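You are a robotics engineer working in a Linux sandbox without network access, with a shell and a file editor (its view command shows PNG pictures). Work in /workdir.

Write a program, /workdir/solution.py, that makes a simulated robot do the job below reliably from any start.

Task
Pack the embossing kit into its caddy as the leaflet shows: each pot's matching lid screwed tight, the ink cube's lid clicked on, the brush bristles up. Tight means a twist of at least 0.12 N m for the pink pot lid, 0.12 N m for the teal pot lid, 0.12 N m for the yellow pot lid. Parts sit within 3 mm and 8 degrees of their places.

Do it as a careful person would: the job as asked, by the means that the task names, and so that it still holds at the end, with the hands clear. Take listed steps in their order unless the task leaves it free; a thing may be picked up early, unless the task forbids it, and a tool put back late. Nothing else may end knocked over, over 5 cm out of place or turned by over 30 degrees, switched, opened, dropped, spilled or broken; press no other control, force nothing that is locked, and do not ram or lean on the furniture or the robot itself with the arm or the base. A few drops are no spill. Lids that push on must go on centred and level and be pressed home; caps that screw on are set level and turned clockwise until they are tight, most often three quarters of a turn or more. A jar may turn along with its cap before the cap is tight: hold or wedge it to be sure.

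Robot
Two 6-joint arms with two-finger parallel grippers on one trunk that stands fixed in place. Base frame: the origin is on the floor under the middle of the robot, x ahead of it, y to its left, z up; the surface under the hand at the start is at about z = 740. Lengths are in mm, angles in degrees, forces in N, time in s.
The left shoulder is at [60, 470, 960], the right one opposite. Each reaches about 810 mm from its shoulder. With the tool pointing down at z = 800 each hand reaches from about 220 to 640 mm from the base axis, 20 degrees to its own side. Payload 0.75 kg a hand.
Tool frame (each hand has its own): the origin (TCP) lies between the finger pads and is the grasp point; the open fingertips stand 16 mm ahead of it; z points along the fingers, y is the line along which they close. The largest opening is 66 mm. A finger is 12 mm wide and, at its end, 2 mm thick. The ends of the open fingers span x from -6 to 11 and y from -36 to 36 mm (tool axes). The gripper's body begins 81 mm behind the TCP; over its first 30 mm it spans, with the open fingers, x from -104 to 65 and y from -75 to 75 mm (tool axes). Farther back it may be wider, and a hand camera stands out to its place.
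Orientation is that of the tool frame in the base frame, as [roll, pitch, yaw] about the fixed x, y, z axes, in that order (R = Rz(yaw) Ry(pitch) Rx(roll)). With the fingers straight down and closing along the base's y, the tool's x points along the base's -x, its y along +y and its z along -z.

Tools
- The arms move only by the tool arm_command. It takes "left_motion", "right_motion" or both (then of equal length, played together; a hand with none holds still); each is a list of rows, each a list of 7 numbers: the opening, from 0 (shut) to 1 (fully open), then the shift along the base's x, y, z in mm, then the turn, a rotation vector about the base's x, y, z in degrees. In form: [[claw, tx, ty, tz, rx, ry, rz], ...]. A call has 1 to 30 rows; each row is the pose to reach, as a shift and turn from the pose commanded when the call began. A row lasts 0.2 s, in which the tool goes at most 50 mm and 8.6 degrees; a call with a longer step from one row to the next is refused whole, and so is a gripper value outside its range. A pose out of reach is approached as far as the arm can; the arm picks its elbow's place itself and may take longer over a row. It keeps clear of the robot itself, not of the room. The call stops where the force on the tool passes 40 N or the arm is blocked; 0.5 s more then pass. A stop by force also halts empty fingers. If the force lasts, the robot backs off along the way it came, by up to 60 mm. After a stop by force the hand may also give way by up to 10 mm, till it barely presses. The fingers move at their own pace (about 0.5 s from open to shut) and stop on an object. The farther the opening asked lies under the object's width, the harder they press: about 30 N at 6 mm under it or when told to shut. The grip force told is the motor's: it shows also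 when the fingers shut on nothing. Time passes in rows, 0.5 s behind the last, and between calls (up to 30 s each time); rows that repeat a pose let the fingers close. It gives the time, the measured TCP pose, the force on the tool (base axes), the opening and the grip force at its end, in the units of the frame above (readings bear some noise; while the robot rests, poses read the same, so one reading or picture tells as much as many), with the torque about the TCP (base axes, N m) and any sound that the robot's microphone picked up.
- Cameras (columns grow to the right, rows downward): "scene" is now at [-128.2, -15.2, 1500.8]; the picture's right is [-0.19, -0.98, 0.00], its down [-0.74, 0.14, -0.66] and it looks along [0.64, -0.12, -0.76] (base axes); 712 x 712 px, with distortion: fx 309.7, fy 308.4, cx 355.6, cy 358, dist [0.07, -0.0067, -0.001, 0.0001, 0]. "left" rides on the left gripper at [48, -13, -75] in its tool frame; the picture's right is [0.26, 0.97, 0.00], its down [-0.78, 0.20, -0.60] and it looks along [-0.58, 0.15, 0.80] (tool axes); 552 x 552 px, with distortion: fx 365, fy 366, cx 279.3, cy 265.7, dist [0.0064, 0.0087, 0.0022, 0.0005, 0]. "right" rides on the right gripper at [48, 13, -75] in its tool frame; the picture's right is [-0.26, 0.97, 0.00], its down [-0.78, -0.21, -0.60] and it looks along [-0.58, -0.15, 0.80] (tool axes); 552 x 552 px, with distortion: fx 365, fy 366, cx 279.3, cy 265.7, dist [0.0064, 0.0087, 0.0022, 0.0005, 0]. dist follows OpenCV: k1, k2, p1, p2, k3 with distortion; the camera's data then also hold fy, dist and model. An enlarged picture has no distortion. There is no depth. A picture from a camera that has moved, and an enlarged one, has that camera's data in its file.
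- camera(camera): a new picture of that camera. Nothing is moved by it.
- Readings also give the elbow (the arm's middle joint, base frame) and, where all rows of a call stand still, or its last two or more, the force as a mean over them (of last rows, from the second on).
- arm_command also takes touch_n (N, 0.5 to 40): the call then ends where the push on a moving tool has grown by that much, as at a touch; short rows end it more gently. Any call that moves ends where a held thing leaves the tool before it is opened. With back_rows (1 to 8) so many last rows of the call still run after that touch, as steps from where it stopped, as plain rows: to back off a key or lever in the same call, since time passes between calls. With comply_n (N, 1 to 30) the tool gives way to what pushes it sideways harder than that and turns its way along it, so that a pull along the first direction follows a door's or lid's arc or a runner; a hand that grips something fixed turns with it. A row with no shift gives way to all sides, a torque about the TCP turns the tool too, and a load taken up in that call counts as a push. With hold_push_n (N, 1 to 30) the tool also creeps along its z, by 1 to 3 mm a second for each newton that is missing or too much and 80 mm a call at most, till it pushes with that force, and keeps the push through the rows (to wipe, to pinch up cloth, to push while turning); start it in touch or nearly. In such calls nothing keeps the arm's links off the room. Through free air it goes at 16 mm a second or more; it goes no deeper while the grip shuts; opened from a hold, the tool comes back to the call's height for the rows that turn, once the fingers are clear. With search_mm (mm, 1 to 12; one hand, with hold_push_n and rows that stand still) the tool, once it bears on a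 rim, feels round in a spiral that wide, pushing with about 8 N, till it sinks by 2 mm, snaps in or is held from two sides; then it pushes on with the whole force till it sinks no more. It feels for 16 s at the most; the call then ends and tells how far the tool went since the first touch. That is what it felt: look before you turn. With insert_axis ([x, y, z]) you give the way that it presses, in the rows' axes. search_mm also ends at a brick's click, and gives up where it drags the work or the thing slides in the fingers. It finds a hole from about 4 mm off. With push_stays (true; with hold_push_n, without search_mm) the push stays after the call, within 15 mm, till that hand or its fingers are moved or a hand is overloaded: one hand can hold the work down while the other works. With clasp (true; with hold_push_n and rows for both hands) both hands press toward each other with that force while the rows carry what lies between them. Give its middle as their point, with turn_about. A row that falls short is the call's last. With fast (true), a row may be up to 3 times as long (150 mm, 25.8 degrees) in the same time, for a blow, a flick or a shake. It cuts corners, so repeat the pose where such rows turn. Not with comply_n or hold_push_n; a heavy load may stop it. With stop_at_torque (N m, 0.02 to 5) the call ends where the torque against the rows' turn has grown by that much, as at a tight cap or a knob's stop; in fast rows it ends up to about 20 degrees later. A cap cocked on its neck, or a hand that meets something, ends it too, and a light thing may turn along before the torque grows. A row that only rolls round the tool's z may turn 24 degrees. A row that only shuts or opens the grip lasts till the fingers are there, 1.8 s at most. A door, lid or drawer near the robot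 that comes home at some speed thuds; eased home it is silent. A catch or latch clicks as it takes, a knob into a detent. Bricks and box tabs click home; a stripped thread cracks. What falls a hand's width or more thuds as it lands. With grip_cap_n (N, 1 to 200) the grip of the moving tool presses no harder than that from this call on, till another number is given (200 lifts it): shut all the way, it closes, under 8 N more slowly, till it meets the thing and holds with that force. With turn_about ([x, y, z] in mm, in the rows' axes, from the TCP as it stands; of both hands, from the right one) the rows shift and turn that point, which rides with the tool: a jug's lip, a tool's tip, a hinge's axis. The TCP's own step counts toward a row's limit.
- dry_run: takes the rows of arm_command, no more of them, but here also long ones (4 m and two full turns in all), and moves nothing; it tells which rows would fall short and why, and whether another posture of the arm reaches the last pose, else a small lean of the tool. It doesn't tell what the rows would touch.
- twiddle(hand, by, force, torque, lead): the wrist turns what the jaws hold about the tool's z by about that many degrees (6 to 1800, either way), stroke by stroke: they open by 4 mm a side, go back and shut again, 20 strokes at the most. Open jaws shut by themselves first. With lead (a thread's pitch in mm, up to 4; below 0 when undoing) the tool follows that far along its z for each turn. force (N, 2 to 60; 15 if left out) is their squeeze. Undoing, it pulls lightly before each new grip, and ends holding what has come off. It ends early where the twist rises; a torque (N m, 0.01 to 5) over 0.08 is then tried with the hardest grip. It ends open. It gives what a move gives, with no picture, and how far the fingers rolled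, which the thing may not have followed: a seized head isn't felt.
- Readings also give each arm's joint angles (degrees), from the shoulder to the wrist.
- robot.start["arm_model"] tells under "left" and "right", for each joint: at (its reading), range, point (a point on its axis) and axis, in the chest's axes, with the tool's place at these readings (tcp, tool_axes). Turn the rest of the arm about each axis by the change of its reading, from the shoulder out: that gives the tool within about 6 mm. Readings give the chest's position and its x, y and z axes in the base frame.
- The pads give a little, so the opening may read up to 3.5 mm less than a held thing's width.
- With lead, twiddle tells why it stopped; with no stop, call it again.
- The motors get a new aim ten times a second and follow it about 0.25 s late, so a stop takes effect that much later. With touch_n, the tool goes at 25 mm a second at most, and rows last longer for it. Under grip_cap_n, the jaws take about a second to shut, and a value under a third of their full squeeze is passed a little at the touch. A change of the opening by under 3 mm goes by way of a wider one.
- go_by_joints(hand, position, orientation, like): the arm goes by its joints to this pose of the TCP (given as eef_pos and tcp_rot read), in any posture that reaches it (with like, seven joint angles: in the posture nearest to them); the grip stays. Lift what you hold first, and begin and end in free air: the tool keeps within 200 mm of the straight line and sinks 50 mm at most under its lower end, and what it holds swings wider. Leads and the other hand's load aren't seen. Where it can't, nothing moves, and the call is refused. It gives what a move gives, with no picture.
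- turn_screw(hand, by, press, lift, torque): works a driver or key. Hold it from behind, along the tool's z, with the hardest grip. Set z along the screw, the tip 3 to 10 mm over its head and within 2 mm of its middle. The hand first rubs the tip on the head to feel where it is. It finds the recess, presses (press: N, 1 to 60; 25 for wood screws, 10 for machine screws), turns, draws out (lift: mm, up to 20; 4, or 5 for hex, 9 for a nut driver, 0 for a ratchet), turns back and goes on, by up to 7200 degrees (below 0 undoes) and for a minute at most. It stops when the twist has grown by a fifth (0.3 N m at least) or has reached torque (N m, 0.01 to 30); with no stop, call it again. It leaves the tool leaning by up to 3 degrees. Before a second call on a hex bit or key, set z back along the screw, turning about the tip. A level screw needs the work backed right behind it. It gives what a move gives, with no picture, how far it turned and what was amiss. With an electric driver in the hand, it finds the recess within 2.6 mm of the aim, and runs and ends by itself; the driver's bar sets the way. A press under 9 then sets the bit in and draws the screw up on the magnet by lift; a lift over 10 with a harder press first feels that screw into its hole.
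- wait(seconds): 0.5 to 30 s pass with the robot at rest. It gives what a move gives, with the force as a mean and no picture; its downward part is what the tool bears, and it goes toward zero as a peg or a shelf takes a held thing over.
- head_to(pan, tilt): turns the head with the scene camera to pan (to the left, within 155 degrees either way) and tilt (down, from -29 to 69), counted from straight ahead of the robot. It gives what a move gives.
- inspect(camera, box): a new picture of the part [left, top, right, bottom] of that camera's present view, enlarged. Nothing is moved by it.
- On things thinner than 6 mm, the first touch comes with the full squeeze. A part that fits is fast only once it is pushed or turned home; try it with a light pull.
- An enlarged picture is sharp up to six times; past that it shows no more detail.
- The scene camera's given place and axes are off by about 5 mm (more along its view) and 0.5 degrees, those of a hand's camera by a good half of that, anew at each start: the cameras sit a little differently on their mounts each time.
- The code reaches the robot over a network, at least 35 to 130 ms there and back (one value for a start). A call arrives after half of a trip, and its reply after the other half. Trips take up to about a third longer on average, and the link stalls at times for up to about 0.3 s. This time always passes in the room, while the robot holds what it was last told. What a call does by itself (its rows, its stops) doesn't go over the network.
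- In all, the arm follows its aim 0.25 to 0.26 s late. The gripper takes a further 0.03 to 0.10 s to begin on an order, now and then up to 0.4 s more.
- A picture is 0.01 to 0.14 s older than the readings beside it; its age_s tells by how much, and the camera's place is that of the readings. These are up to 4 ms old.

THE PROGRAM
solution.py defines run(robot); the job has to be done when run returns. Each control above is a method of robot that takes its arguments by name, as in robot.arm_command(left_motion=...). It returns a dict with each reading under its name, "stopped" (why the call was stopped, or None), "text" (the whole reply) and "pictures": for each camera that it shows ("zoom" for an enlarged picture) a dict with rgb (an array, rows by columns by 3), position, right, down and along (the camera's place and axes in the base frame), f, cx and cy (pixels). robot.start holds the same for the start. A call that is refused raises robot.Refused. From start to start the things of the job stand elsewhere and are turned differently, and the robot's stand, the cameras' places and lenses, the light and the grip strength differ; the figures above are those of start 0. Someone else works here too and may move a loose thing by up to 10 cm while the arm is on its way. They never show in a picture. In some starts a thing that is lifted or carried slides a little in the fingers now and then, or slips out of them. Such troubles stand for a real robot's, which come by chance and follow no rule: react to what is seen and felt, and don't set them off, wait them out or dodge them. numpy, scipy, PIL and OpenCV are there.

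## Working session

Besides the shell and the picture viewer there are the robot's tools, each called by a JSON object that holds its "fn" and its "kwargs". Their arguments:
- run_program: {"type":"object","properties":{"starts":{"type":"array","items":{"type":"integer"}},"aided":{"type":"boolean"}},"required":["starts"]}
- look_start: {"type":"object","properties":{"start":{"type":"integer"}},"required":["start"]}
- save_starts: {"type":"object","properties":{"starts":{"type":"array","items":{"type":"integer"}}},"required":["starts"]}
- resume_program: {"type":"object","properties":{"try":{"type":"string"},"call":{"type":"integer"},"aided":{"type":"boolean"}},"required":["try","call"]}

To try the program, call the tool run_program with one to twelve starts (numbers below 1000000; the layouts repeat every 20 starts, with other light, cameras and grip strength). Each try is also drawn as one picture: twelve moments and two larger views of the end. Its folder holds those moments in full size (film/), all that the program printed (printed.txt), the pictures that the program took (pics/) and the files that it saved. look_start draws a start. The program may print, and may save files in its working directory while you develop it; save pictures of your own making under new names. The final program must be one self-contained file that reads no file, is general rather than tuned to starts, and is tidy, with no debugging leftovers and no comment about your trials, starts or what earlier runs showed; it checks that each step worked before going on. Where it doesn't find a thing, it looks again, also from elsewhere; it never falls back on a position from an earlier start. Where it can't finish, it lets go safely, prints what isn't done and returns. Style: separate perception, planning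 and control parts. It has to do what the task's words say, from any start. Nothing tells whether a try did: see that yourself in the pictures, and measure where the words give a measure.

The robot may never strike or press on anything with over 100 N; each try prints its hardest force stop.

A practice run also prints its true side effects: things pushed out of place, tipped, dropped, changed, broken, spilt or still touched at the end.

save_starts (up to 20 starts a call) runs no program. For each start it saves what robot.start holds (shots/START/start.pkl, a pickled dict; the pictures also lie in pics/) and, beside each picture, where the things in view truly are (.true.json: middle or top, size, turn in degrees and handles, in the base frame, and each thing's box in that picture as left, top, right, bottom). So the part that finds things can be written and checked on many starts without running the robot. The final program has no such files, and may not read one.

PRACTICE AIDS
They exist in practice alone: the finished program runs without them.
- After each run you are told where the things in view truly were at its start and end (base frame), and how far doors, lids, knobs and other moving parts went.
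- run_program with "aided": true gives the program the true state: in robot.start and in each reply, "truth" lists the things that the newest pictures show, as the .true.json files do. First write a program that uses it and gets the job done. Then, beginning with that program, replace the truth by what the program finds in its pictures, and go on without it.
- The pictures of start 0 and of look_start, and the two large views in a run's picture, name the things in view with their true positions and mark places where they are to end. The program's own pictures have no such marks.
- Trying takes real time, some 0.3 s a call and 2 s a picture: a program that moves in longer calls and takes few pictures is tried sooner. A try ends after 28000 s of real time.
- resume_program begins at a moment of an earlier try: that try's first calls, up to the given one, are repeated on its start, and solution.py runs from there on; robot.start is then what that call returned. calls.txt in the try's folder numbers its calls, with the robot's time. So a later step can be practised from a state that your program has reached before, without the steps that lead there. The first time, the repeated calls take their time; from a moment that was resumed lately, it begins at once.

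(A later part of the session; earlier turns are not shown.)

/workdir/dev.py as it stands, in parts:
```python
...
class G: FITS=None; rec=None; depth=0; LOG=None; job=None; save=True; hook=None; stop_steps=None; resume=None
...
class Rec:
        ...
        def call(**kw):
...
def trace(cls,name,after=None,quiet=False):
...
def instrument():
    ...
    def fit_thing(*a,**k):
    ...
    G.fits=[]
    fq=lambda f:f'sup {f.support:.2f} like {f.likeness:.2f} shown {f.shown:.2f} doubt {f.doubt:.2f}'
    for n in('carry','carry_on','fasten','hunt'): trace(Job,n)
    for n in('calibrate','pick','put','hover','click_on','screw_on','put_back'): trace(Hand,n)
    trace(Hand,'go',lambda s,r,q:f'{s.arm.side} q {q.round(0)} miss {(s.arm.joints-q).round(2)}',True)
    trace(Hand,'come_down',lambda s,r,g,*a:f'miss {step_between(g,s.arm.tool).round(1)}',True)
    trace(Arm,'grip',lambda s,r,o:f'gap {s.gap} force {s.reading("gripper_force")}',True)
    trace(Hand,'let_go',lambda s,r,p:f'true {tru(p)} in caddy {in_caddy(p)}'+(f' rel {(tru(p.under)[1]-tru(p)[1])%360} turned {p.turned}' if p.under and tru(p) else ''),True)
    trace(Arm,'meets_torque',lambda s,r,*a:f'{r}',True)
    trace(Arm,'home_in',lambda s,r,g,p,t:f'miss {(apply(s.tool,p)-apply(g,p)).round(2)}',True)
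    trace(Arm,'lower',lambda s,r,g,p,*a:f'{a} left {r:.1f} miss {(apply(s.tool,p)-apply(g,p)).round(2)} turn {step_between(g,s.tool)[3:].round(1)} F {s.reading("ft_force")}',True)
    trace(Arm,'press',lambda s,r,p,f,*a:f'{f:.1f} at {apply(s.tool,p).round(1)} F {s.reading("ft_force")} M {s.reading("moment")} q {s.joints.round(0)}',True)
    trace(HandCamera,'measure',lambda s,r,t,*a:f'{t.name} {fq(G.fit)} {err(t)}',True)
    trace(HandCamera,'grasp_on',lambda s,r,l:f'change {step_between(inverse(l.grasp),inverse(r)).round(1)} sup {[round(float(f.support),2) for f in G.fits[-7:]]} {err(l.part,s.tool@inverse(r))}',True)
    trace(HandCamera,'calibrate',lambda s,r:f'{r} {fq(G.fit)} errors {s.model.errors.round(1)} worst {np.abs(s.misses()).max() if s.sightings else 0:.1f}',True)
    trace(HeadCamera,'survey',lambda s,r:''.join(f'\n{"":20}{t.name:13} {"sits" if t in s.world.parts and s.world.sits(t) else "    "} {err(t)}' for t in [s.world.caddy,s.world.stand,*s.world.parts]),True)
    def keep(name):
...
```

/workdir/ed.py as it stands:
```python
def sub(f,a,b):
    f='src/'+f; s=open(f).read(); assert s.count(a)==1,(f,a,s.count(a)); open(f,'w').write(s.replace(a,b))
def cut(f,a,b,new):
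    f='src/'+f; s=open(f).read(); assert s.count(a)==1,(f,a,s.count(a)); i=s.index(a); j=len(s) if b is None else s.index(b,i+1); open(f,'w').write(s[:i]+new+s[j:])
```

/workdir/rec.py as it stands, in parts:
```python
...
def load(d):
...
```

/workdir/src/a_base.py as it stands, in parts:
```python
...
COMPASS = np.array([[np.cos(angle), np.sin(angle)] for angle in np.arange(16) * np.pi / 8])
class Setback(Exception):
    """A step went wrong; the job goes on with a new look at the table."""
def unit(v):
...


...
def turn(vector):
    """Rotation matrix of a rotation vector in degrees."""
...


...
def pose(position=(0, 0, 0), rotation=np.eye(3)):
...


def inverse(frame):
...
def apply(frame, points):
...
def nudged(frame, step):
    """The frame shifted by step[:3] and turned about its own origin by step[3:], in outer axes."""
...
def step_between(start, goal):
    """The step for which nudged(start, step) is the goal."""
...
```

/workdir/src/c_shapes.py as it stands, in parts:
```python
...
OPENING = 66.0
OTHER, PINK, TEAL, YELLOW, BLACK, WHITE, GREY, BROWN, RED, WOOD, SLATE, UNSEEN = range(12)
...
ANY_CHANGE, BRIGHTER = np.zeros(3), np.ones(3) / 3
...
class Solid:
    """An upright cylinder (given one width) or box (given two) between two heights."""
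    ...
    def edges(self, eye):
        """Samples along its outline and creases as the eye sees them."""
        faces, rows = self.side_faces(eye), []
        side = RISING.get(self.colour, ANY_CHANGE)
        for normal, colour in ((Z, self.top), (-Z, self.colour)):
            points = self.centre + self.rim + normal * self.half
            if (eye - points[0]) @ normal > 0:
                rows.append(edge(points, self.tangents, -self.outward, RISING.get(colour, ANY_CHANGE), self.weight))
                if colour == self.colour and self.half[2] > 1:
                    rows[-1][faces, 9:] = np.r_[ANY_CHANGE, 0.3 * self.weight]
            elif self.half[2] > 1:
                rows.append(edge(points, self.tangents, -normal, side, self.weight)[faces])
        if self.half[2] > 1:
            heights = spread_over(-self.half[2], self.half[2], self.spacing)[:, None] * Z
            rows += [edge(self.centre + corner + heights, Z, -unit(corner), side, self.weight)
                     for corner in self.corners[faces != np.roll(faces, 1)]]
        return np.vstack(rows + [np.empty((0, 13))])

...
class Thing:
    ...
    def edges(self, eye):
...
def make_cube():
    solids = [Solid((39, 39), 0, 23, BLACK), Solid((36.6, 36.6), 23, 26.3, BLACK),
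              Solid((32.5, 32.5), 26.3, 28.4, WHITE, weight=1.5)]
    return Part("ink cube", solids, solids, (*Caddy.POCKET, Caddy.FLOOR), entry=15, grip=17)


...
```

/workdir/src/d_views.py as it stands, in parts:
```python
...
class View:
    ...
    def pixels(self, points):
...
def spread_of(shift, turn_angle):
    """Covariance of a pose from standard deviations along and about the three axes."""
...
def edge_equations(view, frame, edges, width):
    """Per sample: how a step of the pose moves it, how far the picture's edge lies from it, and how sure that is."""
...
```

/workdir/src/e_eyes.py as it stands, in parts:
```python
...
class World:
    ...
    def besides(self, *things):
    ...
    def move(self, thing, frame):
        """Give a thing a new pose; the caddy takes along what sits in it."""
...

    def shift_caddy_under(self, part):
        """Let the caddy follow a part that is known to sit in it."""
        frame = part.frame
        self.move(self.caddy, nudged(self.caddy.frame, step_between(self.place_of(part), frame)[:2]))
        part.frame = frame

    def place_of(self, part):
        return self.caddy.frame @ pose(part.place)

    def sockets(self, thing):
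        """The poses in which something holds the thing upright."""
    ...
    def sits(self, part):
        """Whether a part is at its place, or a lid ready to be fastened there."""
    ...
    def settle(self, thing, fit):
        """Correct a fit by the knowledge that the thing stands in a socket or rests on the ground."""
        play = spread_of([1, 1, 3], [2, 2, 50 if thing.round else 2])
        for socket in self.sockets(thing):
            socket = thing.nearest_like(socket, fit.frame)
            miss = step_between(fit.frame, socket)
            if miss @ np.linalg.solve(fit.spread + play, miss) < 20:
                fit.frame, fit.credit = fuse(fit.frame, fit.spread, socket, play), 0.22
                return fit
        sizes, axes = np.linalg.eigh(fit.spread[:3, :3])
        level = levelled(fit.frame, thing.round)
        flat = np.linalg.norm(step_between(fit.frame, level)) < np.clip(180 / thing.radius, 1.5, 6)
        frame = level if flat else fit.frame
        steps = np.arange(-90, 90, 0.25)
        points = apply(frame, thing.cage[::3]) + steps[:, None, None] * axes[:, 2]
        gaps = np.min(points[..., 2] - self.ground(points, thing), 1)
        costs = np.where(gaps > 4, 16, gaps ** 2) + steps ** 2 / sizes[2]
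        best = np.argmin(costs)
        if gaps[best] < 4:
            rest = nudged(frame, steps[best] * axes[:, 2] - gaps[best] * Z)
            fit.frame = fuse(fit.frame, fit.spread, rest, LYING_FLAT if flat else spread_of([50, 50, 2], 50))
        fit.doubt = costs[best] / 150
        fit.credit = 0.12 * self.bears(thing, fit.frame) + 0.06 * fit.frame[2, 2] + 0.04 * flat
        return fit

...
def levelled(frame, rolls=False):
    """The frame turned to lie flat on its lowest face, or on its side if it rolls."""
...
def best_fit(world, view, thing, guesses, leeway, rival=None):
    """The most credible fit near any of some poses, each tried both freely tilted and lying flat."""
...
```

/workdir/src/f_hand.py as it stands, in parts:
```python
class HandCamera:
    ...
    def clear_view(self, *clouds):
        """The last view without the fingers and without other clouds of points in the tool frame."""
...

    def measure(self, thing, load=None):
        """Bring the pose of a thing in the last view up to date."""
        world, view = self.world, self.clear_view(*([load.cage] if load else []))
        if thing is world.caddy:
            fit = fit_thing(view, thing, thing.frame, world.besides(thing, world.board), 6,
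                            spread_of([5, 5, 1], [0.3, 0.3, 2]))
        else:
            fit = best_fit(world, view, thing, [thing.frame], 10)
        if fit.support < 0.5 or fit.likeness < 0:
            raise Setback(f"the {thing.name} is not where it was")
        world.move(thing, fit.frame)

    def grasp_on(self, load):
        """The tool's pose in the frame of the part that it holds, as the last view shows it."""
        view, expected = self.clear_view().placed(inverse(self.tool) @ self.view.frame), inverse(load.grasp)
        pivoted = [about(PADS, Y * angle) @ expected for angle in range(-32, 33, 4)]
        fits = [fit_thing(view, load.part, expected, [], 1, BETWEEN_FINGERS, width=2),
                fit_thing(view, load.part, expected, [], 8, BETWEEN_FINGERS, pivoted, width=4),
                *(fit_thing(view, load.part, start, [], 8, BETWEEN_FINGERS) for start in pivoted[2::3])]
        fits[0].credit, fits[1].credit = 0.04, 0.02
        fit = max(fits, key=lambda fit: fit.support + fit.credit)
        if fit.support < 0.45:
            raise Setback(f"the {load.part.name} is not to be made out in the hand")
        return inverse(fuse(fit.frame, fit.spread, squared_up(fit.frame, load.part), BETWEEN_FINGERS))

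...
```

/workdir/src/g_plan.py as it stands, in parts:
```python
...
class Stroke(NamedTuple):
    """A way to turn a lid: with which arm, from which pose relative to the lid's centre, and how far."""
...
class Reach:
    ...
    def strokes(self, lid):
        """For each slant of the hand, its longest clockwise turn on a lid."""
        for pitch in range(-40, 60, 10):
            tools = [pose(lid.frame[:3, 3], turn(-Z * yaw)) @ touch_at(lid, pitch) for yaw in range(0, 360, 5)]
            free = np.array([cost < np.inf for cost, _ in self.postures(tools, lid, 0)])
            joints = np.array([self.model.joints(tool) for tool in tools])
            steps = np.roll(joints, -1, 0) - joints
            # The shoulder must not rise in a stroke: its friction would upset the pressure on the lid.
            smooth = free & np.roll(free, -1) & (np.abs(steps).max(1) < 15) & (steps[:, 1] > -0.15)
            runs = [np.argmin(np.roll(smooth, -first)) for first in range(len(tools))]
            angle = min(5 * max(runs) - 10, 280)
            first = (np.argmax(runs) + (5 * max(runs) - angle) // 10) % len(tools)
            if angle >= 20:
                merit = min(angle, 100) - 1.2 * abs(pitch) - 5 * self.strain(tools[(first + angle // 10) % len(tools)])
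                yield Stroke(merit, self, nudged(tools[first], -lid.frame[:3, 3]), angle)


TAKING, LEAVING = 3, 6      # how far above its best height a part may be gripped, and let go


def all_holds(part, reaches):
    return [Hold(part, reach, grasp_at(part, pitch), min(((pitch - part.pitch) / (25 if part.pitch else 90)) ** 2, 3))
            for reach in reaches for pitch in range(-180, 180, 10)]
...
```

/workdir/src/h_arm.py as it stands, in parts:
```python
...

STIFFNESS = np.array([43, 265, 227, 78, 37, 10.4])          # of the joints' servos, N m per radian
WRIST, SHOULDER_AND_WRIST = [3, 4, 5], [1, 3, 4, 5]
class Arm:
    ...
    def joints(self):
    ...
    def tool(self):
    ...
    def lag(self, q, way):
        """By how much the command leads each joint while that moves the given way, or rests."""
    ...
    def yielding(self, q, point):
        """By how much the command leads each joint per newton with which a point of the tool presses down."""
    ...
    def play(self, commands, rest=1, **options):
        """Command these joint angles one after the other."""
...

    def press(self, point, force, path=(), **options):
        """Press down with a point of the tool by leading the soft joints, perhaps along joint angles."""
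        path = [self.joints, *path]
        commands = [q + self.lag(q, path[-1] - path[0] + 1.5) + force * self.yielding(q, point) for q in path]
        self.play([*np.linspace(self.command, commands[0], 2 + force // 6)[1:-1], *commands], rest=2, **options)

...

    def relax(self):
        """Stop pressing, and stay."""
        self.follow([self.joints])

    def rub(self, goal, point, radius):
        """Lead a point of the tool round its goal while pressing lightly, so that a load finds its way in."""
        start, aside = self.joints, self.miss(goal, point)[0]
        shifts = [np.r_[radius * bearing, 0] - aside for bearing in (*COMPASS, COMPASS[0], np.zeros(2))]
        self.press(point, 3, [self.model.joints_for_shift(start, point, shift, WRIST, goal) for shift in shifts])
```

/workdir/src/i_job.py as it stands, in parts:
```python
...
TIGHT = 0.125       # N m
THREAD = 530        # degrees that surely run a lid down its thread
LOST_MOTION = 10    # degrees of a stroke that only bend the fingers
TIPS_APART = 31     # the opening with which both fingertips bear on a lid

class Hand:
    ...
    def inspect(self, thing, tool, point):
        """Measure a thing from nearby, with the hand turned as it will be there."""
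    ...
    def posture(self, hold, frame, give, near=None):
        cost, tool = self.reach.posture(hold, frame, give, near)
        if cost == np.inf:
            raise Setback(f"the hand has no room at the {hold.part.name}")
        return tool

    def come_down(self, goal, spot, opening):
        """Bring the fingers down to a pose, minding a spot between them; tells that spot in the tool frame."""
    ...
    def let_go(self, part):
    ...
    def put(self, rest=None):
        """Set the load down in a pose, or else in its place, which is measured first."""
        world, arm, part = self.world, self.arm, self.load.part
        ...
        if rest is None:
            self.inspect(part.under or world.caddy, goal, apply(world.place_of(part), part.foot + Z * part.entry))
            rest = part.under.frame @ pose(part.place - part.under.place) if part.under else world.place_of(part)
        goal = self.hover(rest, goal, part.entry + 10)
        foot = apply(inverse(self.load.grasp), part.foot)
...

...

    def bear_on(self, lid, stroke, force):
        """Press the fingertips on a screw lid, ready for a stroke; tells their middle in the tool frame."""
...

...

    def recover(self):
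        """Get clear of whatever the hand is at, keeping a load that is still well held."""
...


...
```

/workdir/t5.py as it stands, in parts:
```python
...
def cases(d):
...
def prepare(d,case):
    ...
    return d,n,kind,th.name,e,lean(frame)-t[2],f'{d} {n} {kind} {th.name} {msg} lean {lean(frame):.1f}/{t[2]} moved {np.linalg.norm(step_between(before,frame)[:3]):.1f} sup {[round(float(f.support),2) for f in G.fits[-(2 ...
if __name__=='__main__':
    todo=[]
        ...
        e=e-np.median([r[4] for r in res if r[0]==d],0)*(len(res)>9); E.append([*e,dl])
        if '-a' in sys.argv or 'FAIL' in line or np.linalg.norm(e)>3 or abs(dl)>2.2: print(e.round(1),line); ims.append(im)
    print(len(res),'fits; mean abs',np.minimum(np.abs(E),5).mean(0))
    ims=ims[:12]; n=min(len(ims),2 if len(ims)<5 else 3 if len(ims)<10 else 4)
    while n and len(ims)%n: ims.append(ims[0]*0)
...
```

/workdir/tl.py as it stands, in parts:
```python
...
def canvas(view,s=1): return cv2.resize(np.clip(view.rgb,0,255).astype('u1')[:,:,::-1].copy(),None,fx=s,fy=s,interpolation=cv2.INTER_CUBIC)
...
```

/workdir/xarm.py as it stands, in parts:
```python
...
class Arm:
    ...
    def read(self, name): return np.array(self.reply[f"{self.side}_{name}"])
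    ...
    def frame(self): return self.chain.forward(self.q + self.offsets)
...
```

```bash
cd /workdir
cat > /tmp/e.py <<'EOF'
from ed import *
sub('src/h_arm.py','''STIFFNESS = np.array([43, 265, 227, 78, 37, 10.4])          # of the joints' servos, N m per radian''',
'''# Of the joints in N m per radian, with the elbow's friction and the fingers' give counted in.
STIFFNESS = np.array([43, 265, 430, 45, 27, 10.4])''')
cut('src/h_arm.py','    def press(','    def relax(','''    def press(self, point, force, path=None, **options):
        """Press down with a point of the tool by leading the soft joints, where they are or along a path."""
        path = [self.joints] if path is None else path
        commands = [q + self.lag(q, path[-1] - path[0] + 1.5) + force * self.yielding(q, point) for q in path]
        rows = int(np.abs(commands[0] - self.command).max() / 0.8)
        self.play([*np.linspace(self.command, commands[0], 2 + rows)[1:-1], *commands], rest=2, **options)

    def twist(self, point, force, path, **options):
        """Press along a path and ease off again; tells whether a torque has stopped the turn."""
        self.press(point, force, path[:1])
        try:
            self.press(point, force, path, **options)
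        except Setback as stop:
            if "torque" not in str(stop):
                raise
        stopped = not self.anchored
        self.press(point, 0, [min(path, key=lambda q: np.linalg.norm(q - self.joints))])
        return stopped

''')
sub('src/h_arm.py','for bearing in (*COMPASS, COMPASS[0], np.zeros(2))]','for bearing in (np.zeros(2), *COMPASS, np.zeros(2))]')
cut('src/i_job.py','    def bear_on(','    def recover(','''    def turn_lid(self, lid, stroke, angle, force, **options):
        """Turn a screw lid with the fingertips pressed on its top; tells whether a torque has stopped it."""
        self.arm.opening = OPENING
        self.inspect(lid, stroke.start, lid.frame[:3, 3])
        tips = self.come_down(nudged(stroke.start, lid.frame[:3, 3]), lid.frame[:3, 3] - lid.foot, TIPS_APART)
        path = self.reach.turning(lid, stroke, angle, force)
        stopped = self.arm.twist(tips, force, path - path[0] + self.arm.joints, **options)
        self.let_go(lid)
        return stopped

    def screw_on(self, lid, stroke):
        """Screw a lid tight from above. The pressure on it wedges the pot against the floor of its well."""
        while lid.turned < THREAD:
            self.turn_lid(lid, stroke, stroke.angle, LIGHTLY)
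            lid.turned += stroke.angle - LOST_MOTION
        angle = min(stroke.angle, 45)
        self.turn_lid(lid, stroke, angle, FIRMLY)
        lid.fastened = self.turn_lid(lid, stroke, angle, FIRMLY, stop_at_torque=TIGHT)
        if not lid.fastened:
            raise Setback(f"the {lid.name} does not feel tight")

''')
sub('src/i_job.py','''THREAD = 530        # degrees that surely run a lid down its thread
LOST_MOTION = 10    # degrees of a stroke that only bend the fingers
''','''THREAD = 490        # degrees that surely run a lid down its thread
LOST_MOTION = 5     # degrees of a stroke that the lid may not follow
LIGHTLY, FIRMLY = 11, 25        # N on a lid, to run it down and to tighten it
''')
sub('src/g_plan.py','''                yield Stroke(merit, self, nudged(tools[first], -lid.frame[:3, 3]), angle)
''','''                yield Stroke(merit, self, nudged(tools[first], -lid.frame[:3, 3]), angle)

    def turning(self, lid, stroke, angle, force):
        """The joint angles of a stroke, the slower the firmer it is. The hand rolls ahead as the fingers bend."""
        shares = np.linspace(0, angle, int(angle * force / 70) + 2)
        return np.array([self.joints(pose(lid.frame[:3, 3], turn(-Z * share)) @ stroke.start
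                                     @ pose(rotation=turn(Z * min(share, force) / 2))) for share in shares])
''')
sub('src/i_job.py','''            rest = part.under.frame @ pose(part.place - part.under.place) if part.under else world.place_of(part)
''','''            rest = part.under.frame @ pose(part.place - part.under.place) if part.under else world.place_of(part)
''')
sub('src/i_job.py','''        cost, tool = self.reach.posture(hold, frame, give, near)
''','''        cost, tool = self.reach.posture(hold, frame, give * 1.3, near)
''')
cut('src/f_hand.py','    def measure(','    def grasp_on(','''    def measure(self, thing, load=None):
        """Bring the pose of a thing in the last view up to date."""
        world, view = self.world, self.clear_view(*([load.cage] if load else []))
        seated = thing in world.parts and world.sits(thing)
        if seated or thing is world.caddy:
            start, others = levelled(thing.frame), world.besides(thing, world.board)
            freedom = spread_of([5, 5, 0.3 if seated else 1], [0.2, 0.2, 2])
            fit = max((fit_thing(view, thing, start, others, 8, freedom, width=width) for width in (4, 10)),
                      key=lambda fit: fit.support)
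        else:
            fit = best_fit(world, view, thing, [thing.frame], 10)
        if fit.support < 0.45 or fit.likeness < 0:
            raise Setback(f"the {thing.name} is not where it was")
        if seated:
            world.move(world.caddy, nudged(world.caddy.frame, step_between(world.place_of(thing), fit.frame)[:2]))
        world.move(thing, fit.frame)

''')
cut('src/e_eyes.py','    def shift_caddy_under(','    def place_of(','')
sub('src/c_shapes.py','''                if colour == self.colour and self.half[2] > 1:
                    rows[-1][faces, 9:] = np.r_[ANY_CHANGE, 0.3 * self.weight]
''','''                if self.half[2] < 1:
                    rows[-1][:, 12] *= min(1, 3 * unit(eye - self.centre) @ normal)
                elif colour == self.colour:
                    rows[-1][faces, 9:] = np.r_[ANY_CHANGE, 0.3 * self.weight]
''')
sub('src/c_shapes.py','Solid((36.6, 36.6), 23, 26.3, BLACK),','Solid((36.6, 36.6), 23, 26.3, BLACK, weight=0.2),')
sub('dev.py',"trace(Arm,'meets_torque',","trace(Arm,'twist',")
EOF
PYTHONPATH=. python /tmp/e.py; sed -i 's/ims=ims\[:12\]/ims=[cv2.resize(i,(480,480),interpolation=cv2.INTER_AREA) for i in ims[:12]]/' t5.py; python t5.py 027_start13 028_start8 029_start0 2>&1 | cut -c1-150 | grep -v "^\[11" | tail -40
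```

```text
[-1.6  1.5  2. ] 027_start13 108 grasp_on teal pot  lean 2.3/0 moved 1.9 sup [0.81, 0.84, 0.84, 0.43, 0.84, 0.46, 0.27] 0.3s
[ 0.5 -0.8 -0.5] 027_start13 235 measure pink lid  lean 4.3/0 moved 2.2 sup [0.86, 0.9] 0.0s
[-79.5   5.6   0.2] 027_start13 426 measure ink cube FAIL lean 0.1/0 moved 0.0 sup [0.0, 0.0] 0.1s
[-0.9 -0.8  0.2] 027_start13 441 grasp_on ink cube  lean 2.9/0 moved 1.0 sup [0.74, 0.74, 0.74, 0.73, 0.74, 0.74, 0.74] 0.2s
[-1.  -0.7 -0.7] 027_start13 446 grasp_on ink cube  lean 3.0/0 moved 0.0 sup [0.74, 0.74, 0.73, 0.73, 0.74, 0.73, 0.74] 0.2s
[-1.9 -0.4 -0.5] 027_start13 479 grasp_on ink cube  lean 3.5/0 moved 0.2 sup [0.75, 0.75, 0.75, 0.75, 0.75, 0.75, 0.75] 0.2s
[-0.7 -0.8  1.2] 027_start13 565 grasp_on brush  lean 3.2/1 moved 1.7 sup [0.92, 0.92, 0.92, 0.92, 0.92, 0.9, 0.9] 0.2s
[-51.1  83.7  -0.1] 028_start8 61 measure pink pot FAIL lean 0.0/0 moved 0.0 sup [0.07, 0.09] 0.1s
[-0.8 -0.2  1.6] 028_start8 119 grasp_on teal pot FAIL lean 0.5/1 moved 0.0 sup [0.33, 0.33, 0.2, 0.25, 0.3, 0.3, 0.3] 0.3s
[-1.7  0.7  0.9] 028_start8 128 grasp_on teal pot FAIL lean 0.6/1 moved 0.0 sup [0.35, 0.35, 0.16, 0.25, 0.28, 0.35, 0.35] 0.3s
[-1.3  0.2  1. ] 028_start8 137 grasp_on teal pot FAIL lean 0.5/1 moved 0.0 sup [0.34, 0.34, 0.14, 0.25, 0.28, 0.32, 0.3] 0.3s
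[ 3.   1.4 -2.5] 028_start8 145 grasp_on teal pot  lean 5.5/0 moved 5.7 sup [0.28, 0.46, 0.13, 0.24, 0.41, 0.41, 0.37] 0.3s
[ 3.5  1.2 -2.3] 028_start8 147 grasp_on teal pot  lean 0.5/5 moved 0.1 sup [0.47, 0.48, 0.24, 0.21, 0.37, 0.36, 0.27] 0.3s
[ 1.6 -2.1 -2.2] 028_start8 481 measure pink lid  lean 1.8/0 moved 3.1 sup [0.9, 0.9] 0.1s
[ 0.7  0.8 -0.9] 028_start8 710 measure teal lid  lean 2.8/0 moved 1.0 sup [0.8, 0.81] 0.0s
[ 1.9  1.2 -2.4] 028_start8 738 measure teal lid  lean 0.5/0 moved 4.1 sup [0.78, 0.8] 0.0s
[ 2.2  2.  -2.1] 028_start8 781 measure teal lid  lean 0.6/0 moved 3.5 sup [0.81, 0.84] 0.0s
[ 5.6  5.2 -4.3] 028_start8 792 measure teal lid  lean 9.5/0 moved 3.3 sup [0.64, 0.67] 0.1s
[-0.5  0.8  0. ] 028_start8 1002 grasp_on ink cube  lean 7.7/1 moved 1.2 sup [0.56, 0.56, 0.41, 0.6, 0.57, 0.56, 0.36] 0.3s
[-0.6  0.2  0.4] 028_start8 1004 grasp_on ink cube  lean 0.5/7 moved 0.2 sup [0.51, 0.5, 0.41, 0.48, 0.5, 0.5, 0.5] 0.3s
[-0.5  0.3  8.1] 028_start8 1035 measure ink cube  lean 0.1/0 moved 7.4 sup [0.84, 0.79] 0.1s
[-3.7  1.3  2.6] 028_start8 1145 grasp_on brush  lean 6.8/0 moved 5.8 sup [0.7, 0.72, 0.81, 0.75, 0.72, 0.72, 0.72] 0.2s
[-1.3 -1.2  2. ] 028_start8 1147 grasp_on brush  lean 4.6/7 moved 1.5 sup [0.89, 0.89, 0.88, 0.91, 0.89, 0.88, 0.81] 0.2s
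[-1.9 -1.6  2. ] 028_start8 1149 grasp_on brush  lean 0.6/2 moved 0.4 sup [0.92, 0.92, 0.82, 0.86, 0.83, 0.85, 0.84] 0.2s
[-4.4 -0.7  0.1] 029_start0 136 measure yellow pot  lean 90.0/90 moved 2.6 sup [0.37, 0.83] 0.1s
[-4.9 -3.  -3.4] 029_start0 146 grasp_on yellow pot  lean 90.8/89 moved 4.5 sup [0.34, 0.23, 0.23, 0.27, 0.44, 0.65, 0.34] 0.3s
[-1.3 -3.8 -3.5] 029_start0 149 grasp_on yellow pot  lean 0.3/1 moved 0.1 sup [0.66, 0.64, 0.24, 0.29, 0.64, 0.64, 0.64] 0.3s
[-0.4 -3.5 -3.2] 029_start0 151 grasp_on yellow pot  lean 0.8/0 moved 0.1 sup [0.67, 0.68, 0.27, 0.29, 0.65, 0.66, 0.68] 0.3s
[-0.9 -0.9  0.2] 029_start0 280 measure teal pot  lean 2.8/0 moved 1.0 sup [0.86, 0.79] 0.1s
[ 0.4  0.3 -0. ] 029_start0 500 measure ink cube FAIL lean 1.3/0 moved 0.0 sup [0.55, 0.47] 0.1s
[-1.  -0.2  4.9] 029_start0 509 measure ink cube  lean 0.5/0 moved 5.1 sup [0.58, 0.52] 0.1s
[ 1.6 -2.1  1.5] 029_start0 641 grasp_on brush  lean 1.3/0 moved 2.8 sup [0.79, 0.79, 0.73, 0.73, 0.75, 0.73, 0.4] 0.2s
225 fits; mean abs [0.96 0.69 0.81 0.83]Traceback (most recent call last):
  File "/tmp/e.py", line 2, in <module>
    sub('src/h_arm.py','''STIFFNESS = np.array([43, 265, 227, 78, 37, 10.4])          # of the joints' servos, N m per radian''',
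    ~~~^^^^^^^^^^^^^^^^^^^^^^^^^^^^^^^^^^^^^^^^^^^^^^^^^^^^^^^^^^^^^^^^^^^^^^^^^^^^^^^^^^^^^^^^^^^^^^^^^^^^^^^^^^^^^^^^^^^^^^^^^^
    '''# Of the joints in N m per radian, with the elbow's friction and the fingers' give counted in.
    ^^^^^^^^^^^^^^^^^^^^^^^^^^^^^^^^^^^^^^^^^^^^^^^^^^^^^^^^^^^^^^^^^^^^^^^^^^^^^^^^^^^^^^^^^^^^^^^^^
    STIFFNESS = np.array([43, 265, 430, 45, 27, 10.4])''')
    ^^^^^^^^^^^^^^^^^^^^^^^^^^^^^^^^^^^^^^^^^^^^^^^^^^^^^^
  File "/workdir/ed.py", line 2, in sub
    f='src/'+f; s=open(f).read(); assert s.count(a)==1,(f,a,s.count(a)); open(f,'w').write(s.replace(a,b))
                  ~~~~^^^
FileNotFoundError: [Errno 2] No such file or directory: 'src/src/h_arm.py'
```

```bash
cd /workdir && sed -i "s#'src/#'#" /tmp/e.py && PYTHONPATH=. python /tmp/e.py && cat > /tmp/e.py <<'EOF'
from ed import *
cut('f_hand.py','    def measure(','    def grasp_on(','''    def measure(self, thing, load=None):
        """Bring the pose of a thing in the last view up to date."""
        world, view = self.world, self.clear_view(*([load.cage] if load else []))
        seated = thing in world.parts and world.sits(thing)
        if seated or thing is world.caddy:
            start, others = levelled(thing.frame), world.besides(thing, world.board)
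            freedom = spread_of([5, 5, 0.2 if seated and not thing.under else 1], [0.2, 0.2, 2])
            fit = max((fit_thing(view, thing, start, others, 8, freedom, width=width) for width in (4, 10)),
                      key=lambda fit: fit.support)
        else:
            fit = best_fit(world, view, thing, [thing.frame], 10)
        if fit.support < 0.45 or fit.likeness < 0:
            raise Setback(f"the {thing.name} is not where it was")
        if seated:
            world.move(world.caddy, nudged(world.caddy.frame, step_between(world.place_of(thing), fit.frame)[:2]))
        world.move(thing, fit.frame)

''')
sub('e_eyes.py','''        play = spread_of([1, 1, 3], [2, 2, 50 if thing.round else 2])
        for socket in self.sockets(thing):
''','''        for socket in self.sockets(thing):
            play = spread_of([1, 1, 3 if thing.under else 1], [2, 2, 50 if thing.round else 2])
''')
EOF
PYTHONPATH=. python /tmp/e.py; sed -i 's/np.linalg.norm(e)>3 or abs(dl)>2.2/np.linalg.norm(e)>3.3 or abs(dl)>3.6/' t5.py; python t5.py 027_start13 028_start8 029_start0 2>&1 | cut -c1-150 | grep -v "^\[11" | tail -40
```

```text
Traceback (most recent call last):
  File "/workdir/t5.py", line 5, in <module>
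    instrument(); G.LOG=open('/dev/null','w'); G.save=False
    ~~~~~~~~~~^^
  File "dev.py", line 96, in instrument
    trace(Arm,'meets_torque',lambda s,r,*a:f'{r}',True)
    ~~~~~^^^^^^^^^^^^^^^^^^^^^^^^^^^^^^^^^^^^^^^^^^^^^^
  File "dev.py", line 54, in trace
    f=getattr(cls,name)
AttributeError: type object 'Arm' has no attribute 'meets_torque'Traceback (most recent call last):
  File "/tmp/e.py", line 96, in <module>
    sub('dev.py',"trace(Arm,'meets_torque',","trace(Arm,'twist',")
    ~~~^^^^^^^^^^^^^^^^^^^^^^^^^^^^^^^^^^^^^^^^^^^^^^^^^^^^^^^^^^^
  File "/workdir/ed.py", line 2, in sub
    f='src/'+f; s=open(f).read(); assert s.count(a)==1,(f,a,s.count(a)); open(f,'w').write(s.replace(a,b))
                  ~~~~^^^
FileNotFoundError: [Errno 2] No such file or directory: 'src/dev.py'
Traceback (most recent call last):
  File "/tmp/e.py", line 2, in <module>
    sub('h_arm.py','''STIFFNESS = np.array([43, 265, 227, 78, 37, 10.4])          # of the joints' servos, N m per radian''',
    ~~~^^^^^^^^^^^^^^^^^^^^^^^^^^^^^^^^^^^^^^^^^^^^^^^^^^^^^^^^^^^^^^^^^^^^^^^^^^^^^^^^^^^^^^^^^^^^^^^^^^^^^^^^^^^^^^^^^^^^^^
  File "/workdir/ed.py", line 2, in sub
    f='src/'+f; s=open(f).read(); assert s.count(a)==1,(f,a,s.count(a)); open(f,'w').write(s.replace(a,b))
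                                         ^^^^^^^^^^^^^
AssertionError: ('src/h_arm.py', "STIFFNESS = np.array([43, 265, 227, 78, 37, 10.4])          # of the joints' servos, N m per radian", 0)
```

```bash
cd /workdir && sed -i "s/trace(Arm,'meets_torque',/trace(Arm,'twist',/" dev.py; cat > /tmp/e.py <<'EOF'
from ed import *
sub('f_hand.py','0.3 if seated else 1]','0.2 if seated and not thing.under else 1]')
sub('e_eyes.py','''        play = spread_of([1, 1, 3], [2, 2, 50 if thing.round else 2])
        for socket in self.sockets(thing):
''','''        for socket in self.sockets(thing):
            play = spread_of([1, 1, 3 if thing.under else 1], [2, 2, 50 if thing.round else 2])
''')
EOF
PYTHONPATH=. python /tmp/e.py; python t5.py 027_start13 028_start8 029_start0 2>&1 | cut -c1-150 | grep -v "^\[11" | tail -40
```

```text
[-79.6   5.5   0.1] 027_start13 426 measure ink cube FAIL lean 0.1/0 moved 0.0 sup [0.0, 0.0] 0.1s
[-1.9 -0.5 -0.4] 027_start13 479 grasp_on ink cube  lean 3.6/0 moved 0.1 sup [0.86, 0.85, 0.86, 0.86, 0.86, 0.85, 0.85] 0.3s
[-50.8  83.7  -0.2] 028_start8 61 measure pink pot FAIL lean 0.0/0 moved 0.0 sup [0.07, 0.09] 0.1s
[ 0.6  0.  -0. ] 028_start8 116 grasp_on teal pot FAIL lean 1.9/0 moved 0.0 sup [0.42, 0.41, 0.2, 0.19, 0.37, 0.4, 0.34] 0.3s
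[-0.4 -0.2  1.4] 028_start8 119 grasp_on teal pot FAIL lean 0.5/1 moved 0.0 sup [0.39, 0.39, 0.2, 0.25, 0.29, 0.29, 0.24] 0.3s
[-1.4  0.7  0.7] 028_start8 128 grasp_on teal pot FAIL lean 0.6/1 moved 0.0 sup [0.41, 0.41, 0.16, 0.25, 0.41, 0.32, 0.26] 0.3s
[-0.9  0.2  0.8] 028_start8 137 grasp_on teal pot FAIL lean 0.5/1 moved 0.0 sup [0.39, 0.39, 0.14, 0.25, 0.4, 0.3, 0.25] 0.3s
[-0.1 -0.7  1.2] 028_start8 145 grasp_on teal pot FAIL lean 0.3/0 moved 0.0 sup [0.32, 0.32, 0.13, 0.24, 0.36, 0.3, 0.28] 0.3s
[ 3.8  1.1 -2.5] 028_start8 147 grasp_on teal pot FAIL lean 0.6/5 moved 0.0 sup [0.41, 0.31, 0.24, 0.21, 0.31, 0.31, 0.29] 0.3s
[-0.1 -5.9  6.1] 028_start8 1004 grasp_on ink cube  lean 17.6/7 moved 8.6 sup [0.49, 0.62, 0.38, 0.62, 0.46, 0.57, 0.57] 0.3s
[-3.3  1.2  2.4] 028_start8 1145 grasp_on brush  lean 6.8/0 moved 5.8 sup [0.7, 0.72, 0.81, 0.75, 0.72, 0.72, 0.72] 0.2s
[-4.4 -0.7  0.1] 029_start0 136 measure yellow pot  lean 90.0/90 moved 2.6 sup [0.61, 0.79] 0.1s
[-4.9 -2.8 -3. ] 029_start0 146 grasp_on yellow pot  lean 90.9/89 moved 4.0 sup [0.4, 0.39, 0.23, 0.26, 0.51, 0.53, 0.27] 0.3s
[-1.3 -3.3 -3.2] 029_start0 149 grasp_on yellow pot  lean 0.2/1 moved 0.6 sup [0.53, 0.37, 0.24, 0.26, 0.53, 0.52, 0.52] 0.3s
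[-0.4 -2.9 -2.9] 029_start0 151 grasp_on yellow pot  lean 0.7/0 moved 0.5 sup [0.52, 0.54, 0.27, 0.28, 0.52, 0.54, 0.53] 0.3s
[ 2.1 -0.1  9.6] 029_start0 459 grasp_on ink cube  lean 20.6/2 moved 10.7 sup [0.67, 0.67, 0.72, 0.66, 0.67, 0.55, 0.49] 0.3s
225 fits; mean abs [0.89 0.63 0.7  0.56]
```

```bash
cd /workdir && cat > t8.py <<'EOF'
"""t8.py try:call,call... : in-hand fits, raw crop + samples coloured by support -> v/a.png"""
import sys; A=sys.argv[1:]; sys.argv=['x']
exec(open('t5.py').read().split("if __name__")[0])
cols=[]
for a in A:
    d,_,c=a.partition(':')
    for k in cases(d):
        if str(k[1]) in c.split(',') and k[0]=='grasp_on':
            job,h,th=prepare(d,k); cam=h.camera; v=cam.clear_view()
            try: f=cam.tool@inverse(cam.grasp_on(h.load))
            except Setback: f=cam.tool@G.fits[-7].frame
            print(d,k[1],[(round(float(x.support),2),round(float(x.likeness),2)) for x in G.fits[-7:]])
            e=th.edges(apply(inverse(f),v.eye)); _,miss,sure,vis=edge_equations(v,f,e,2); s=2
            raw=(255*(canvas(v,s)/255.)**.6).astype('u1'); im=raw.copy()
            for u,su,vi,w in zip(v.pixels(apply(f,e[:,:3])),sure,vis,e[:,12]):
                cv2.circle(im,tuple(((u+.5)*s).astype(int).tolist()),1+int(w>.25)+int(w>.8),(255,0,0) if not vi else (0,255,0) if su>.5 else (0,0,255),-1)
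            u=np.clip((v.pixels(f[:3,3])*s).astype(int)-280,0,1104-560); cols.append(np.vstack([x[u[1]:u[1]+560,u[0]+40:u[0]+520] for x in(raw,im)]))
cv2.imwrite('v/a.png',np.hstack(cols))
EOF
python t8.py 028_start8:119,1004 029_start0:149,459
```

```text
028_start8 119 [(0.39, 0.11), (0.39, 0.11), (0.2, -0.2), (0.25, -0.1), (0.29, 0.15), (0.29, 0.1), (0.24, 0.19)]
028_start8 1004 [(0.49, -0.22), (0.62, -0.35), (0.38, -0.59), (0.62, -0.35), (0.46, -0.16), (0.57, -0.07), (0.57, -0.07)]
029_start0 149 [(0.53, 0.47), (0.37, 0.48), (0.24, 0.27), (0.26, 0.38), (0.53, 0.48), (0.52, 0.48), (0.52, 0.48)]
029_start0 459 [(0.67, 0.08), (0.67, 0.08), (0.72, -0.08), (0.66, -0.03), (0.67, 0.08), (0.55, 0.03), (0.49, 0.04)]
```

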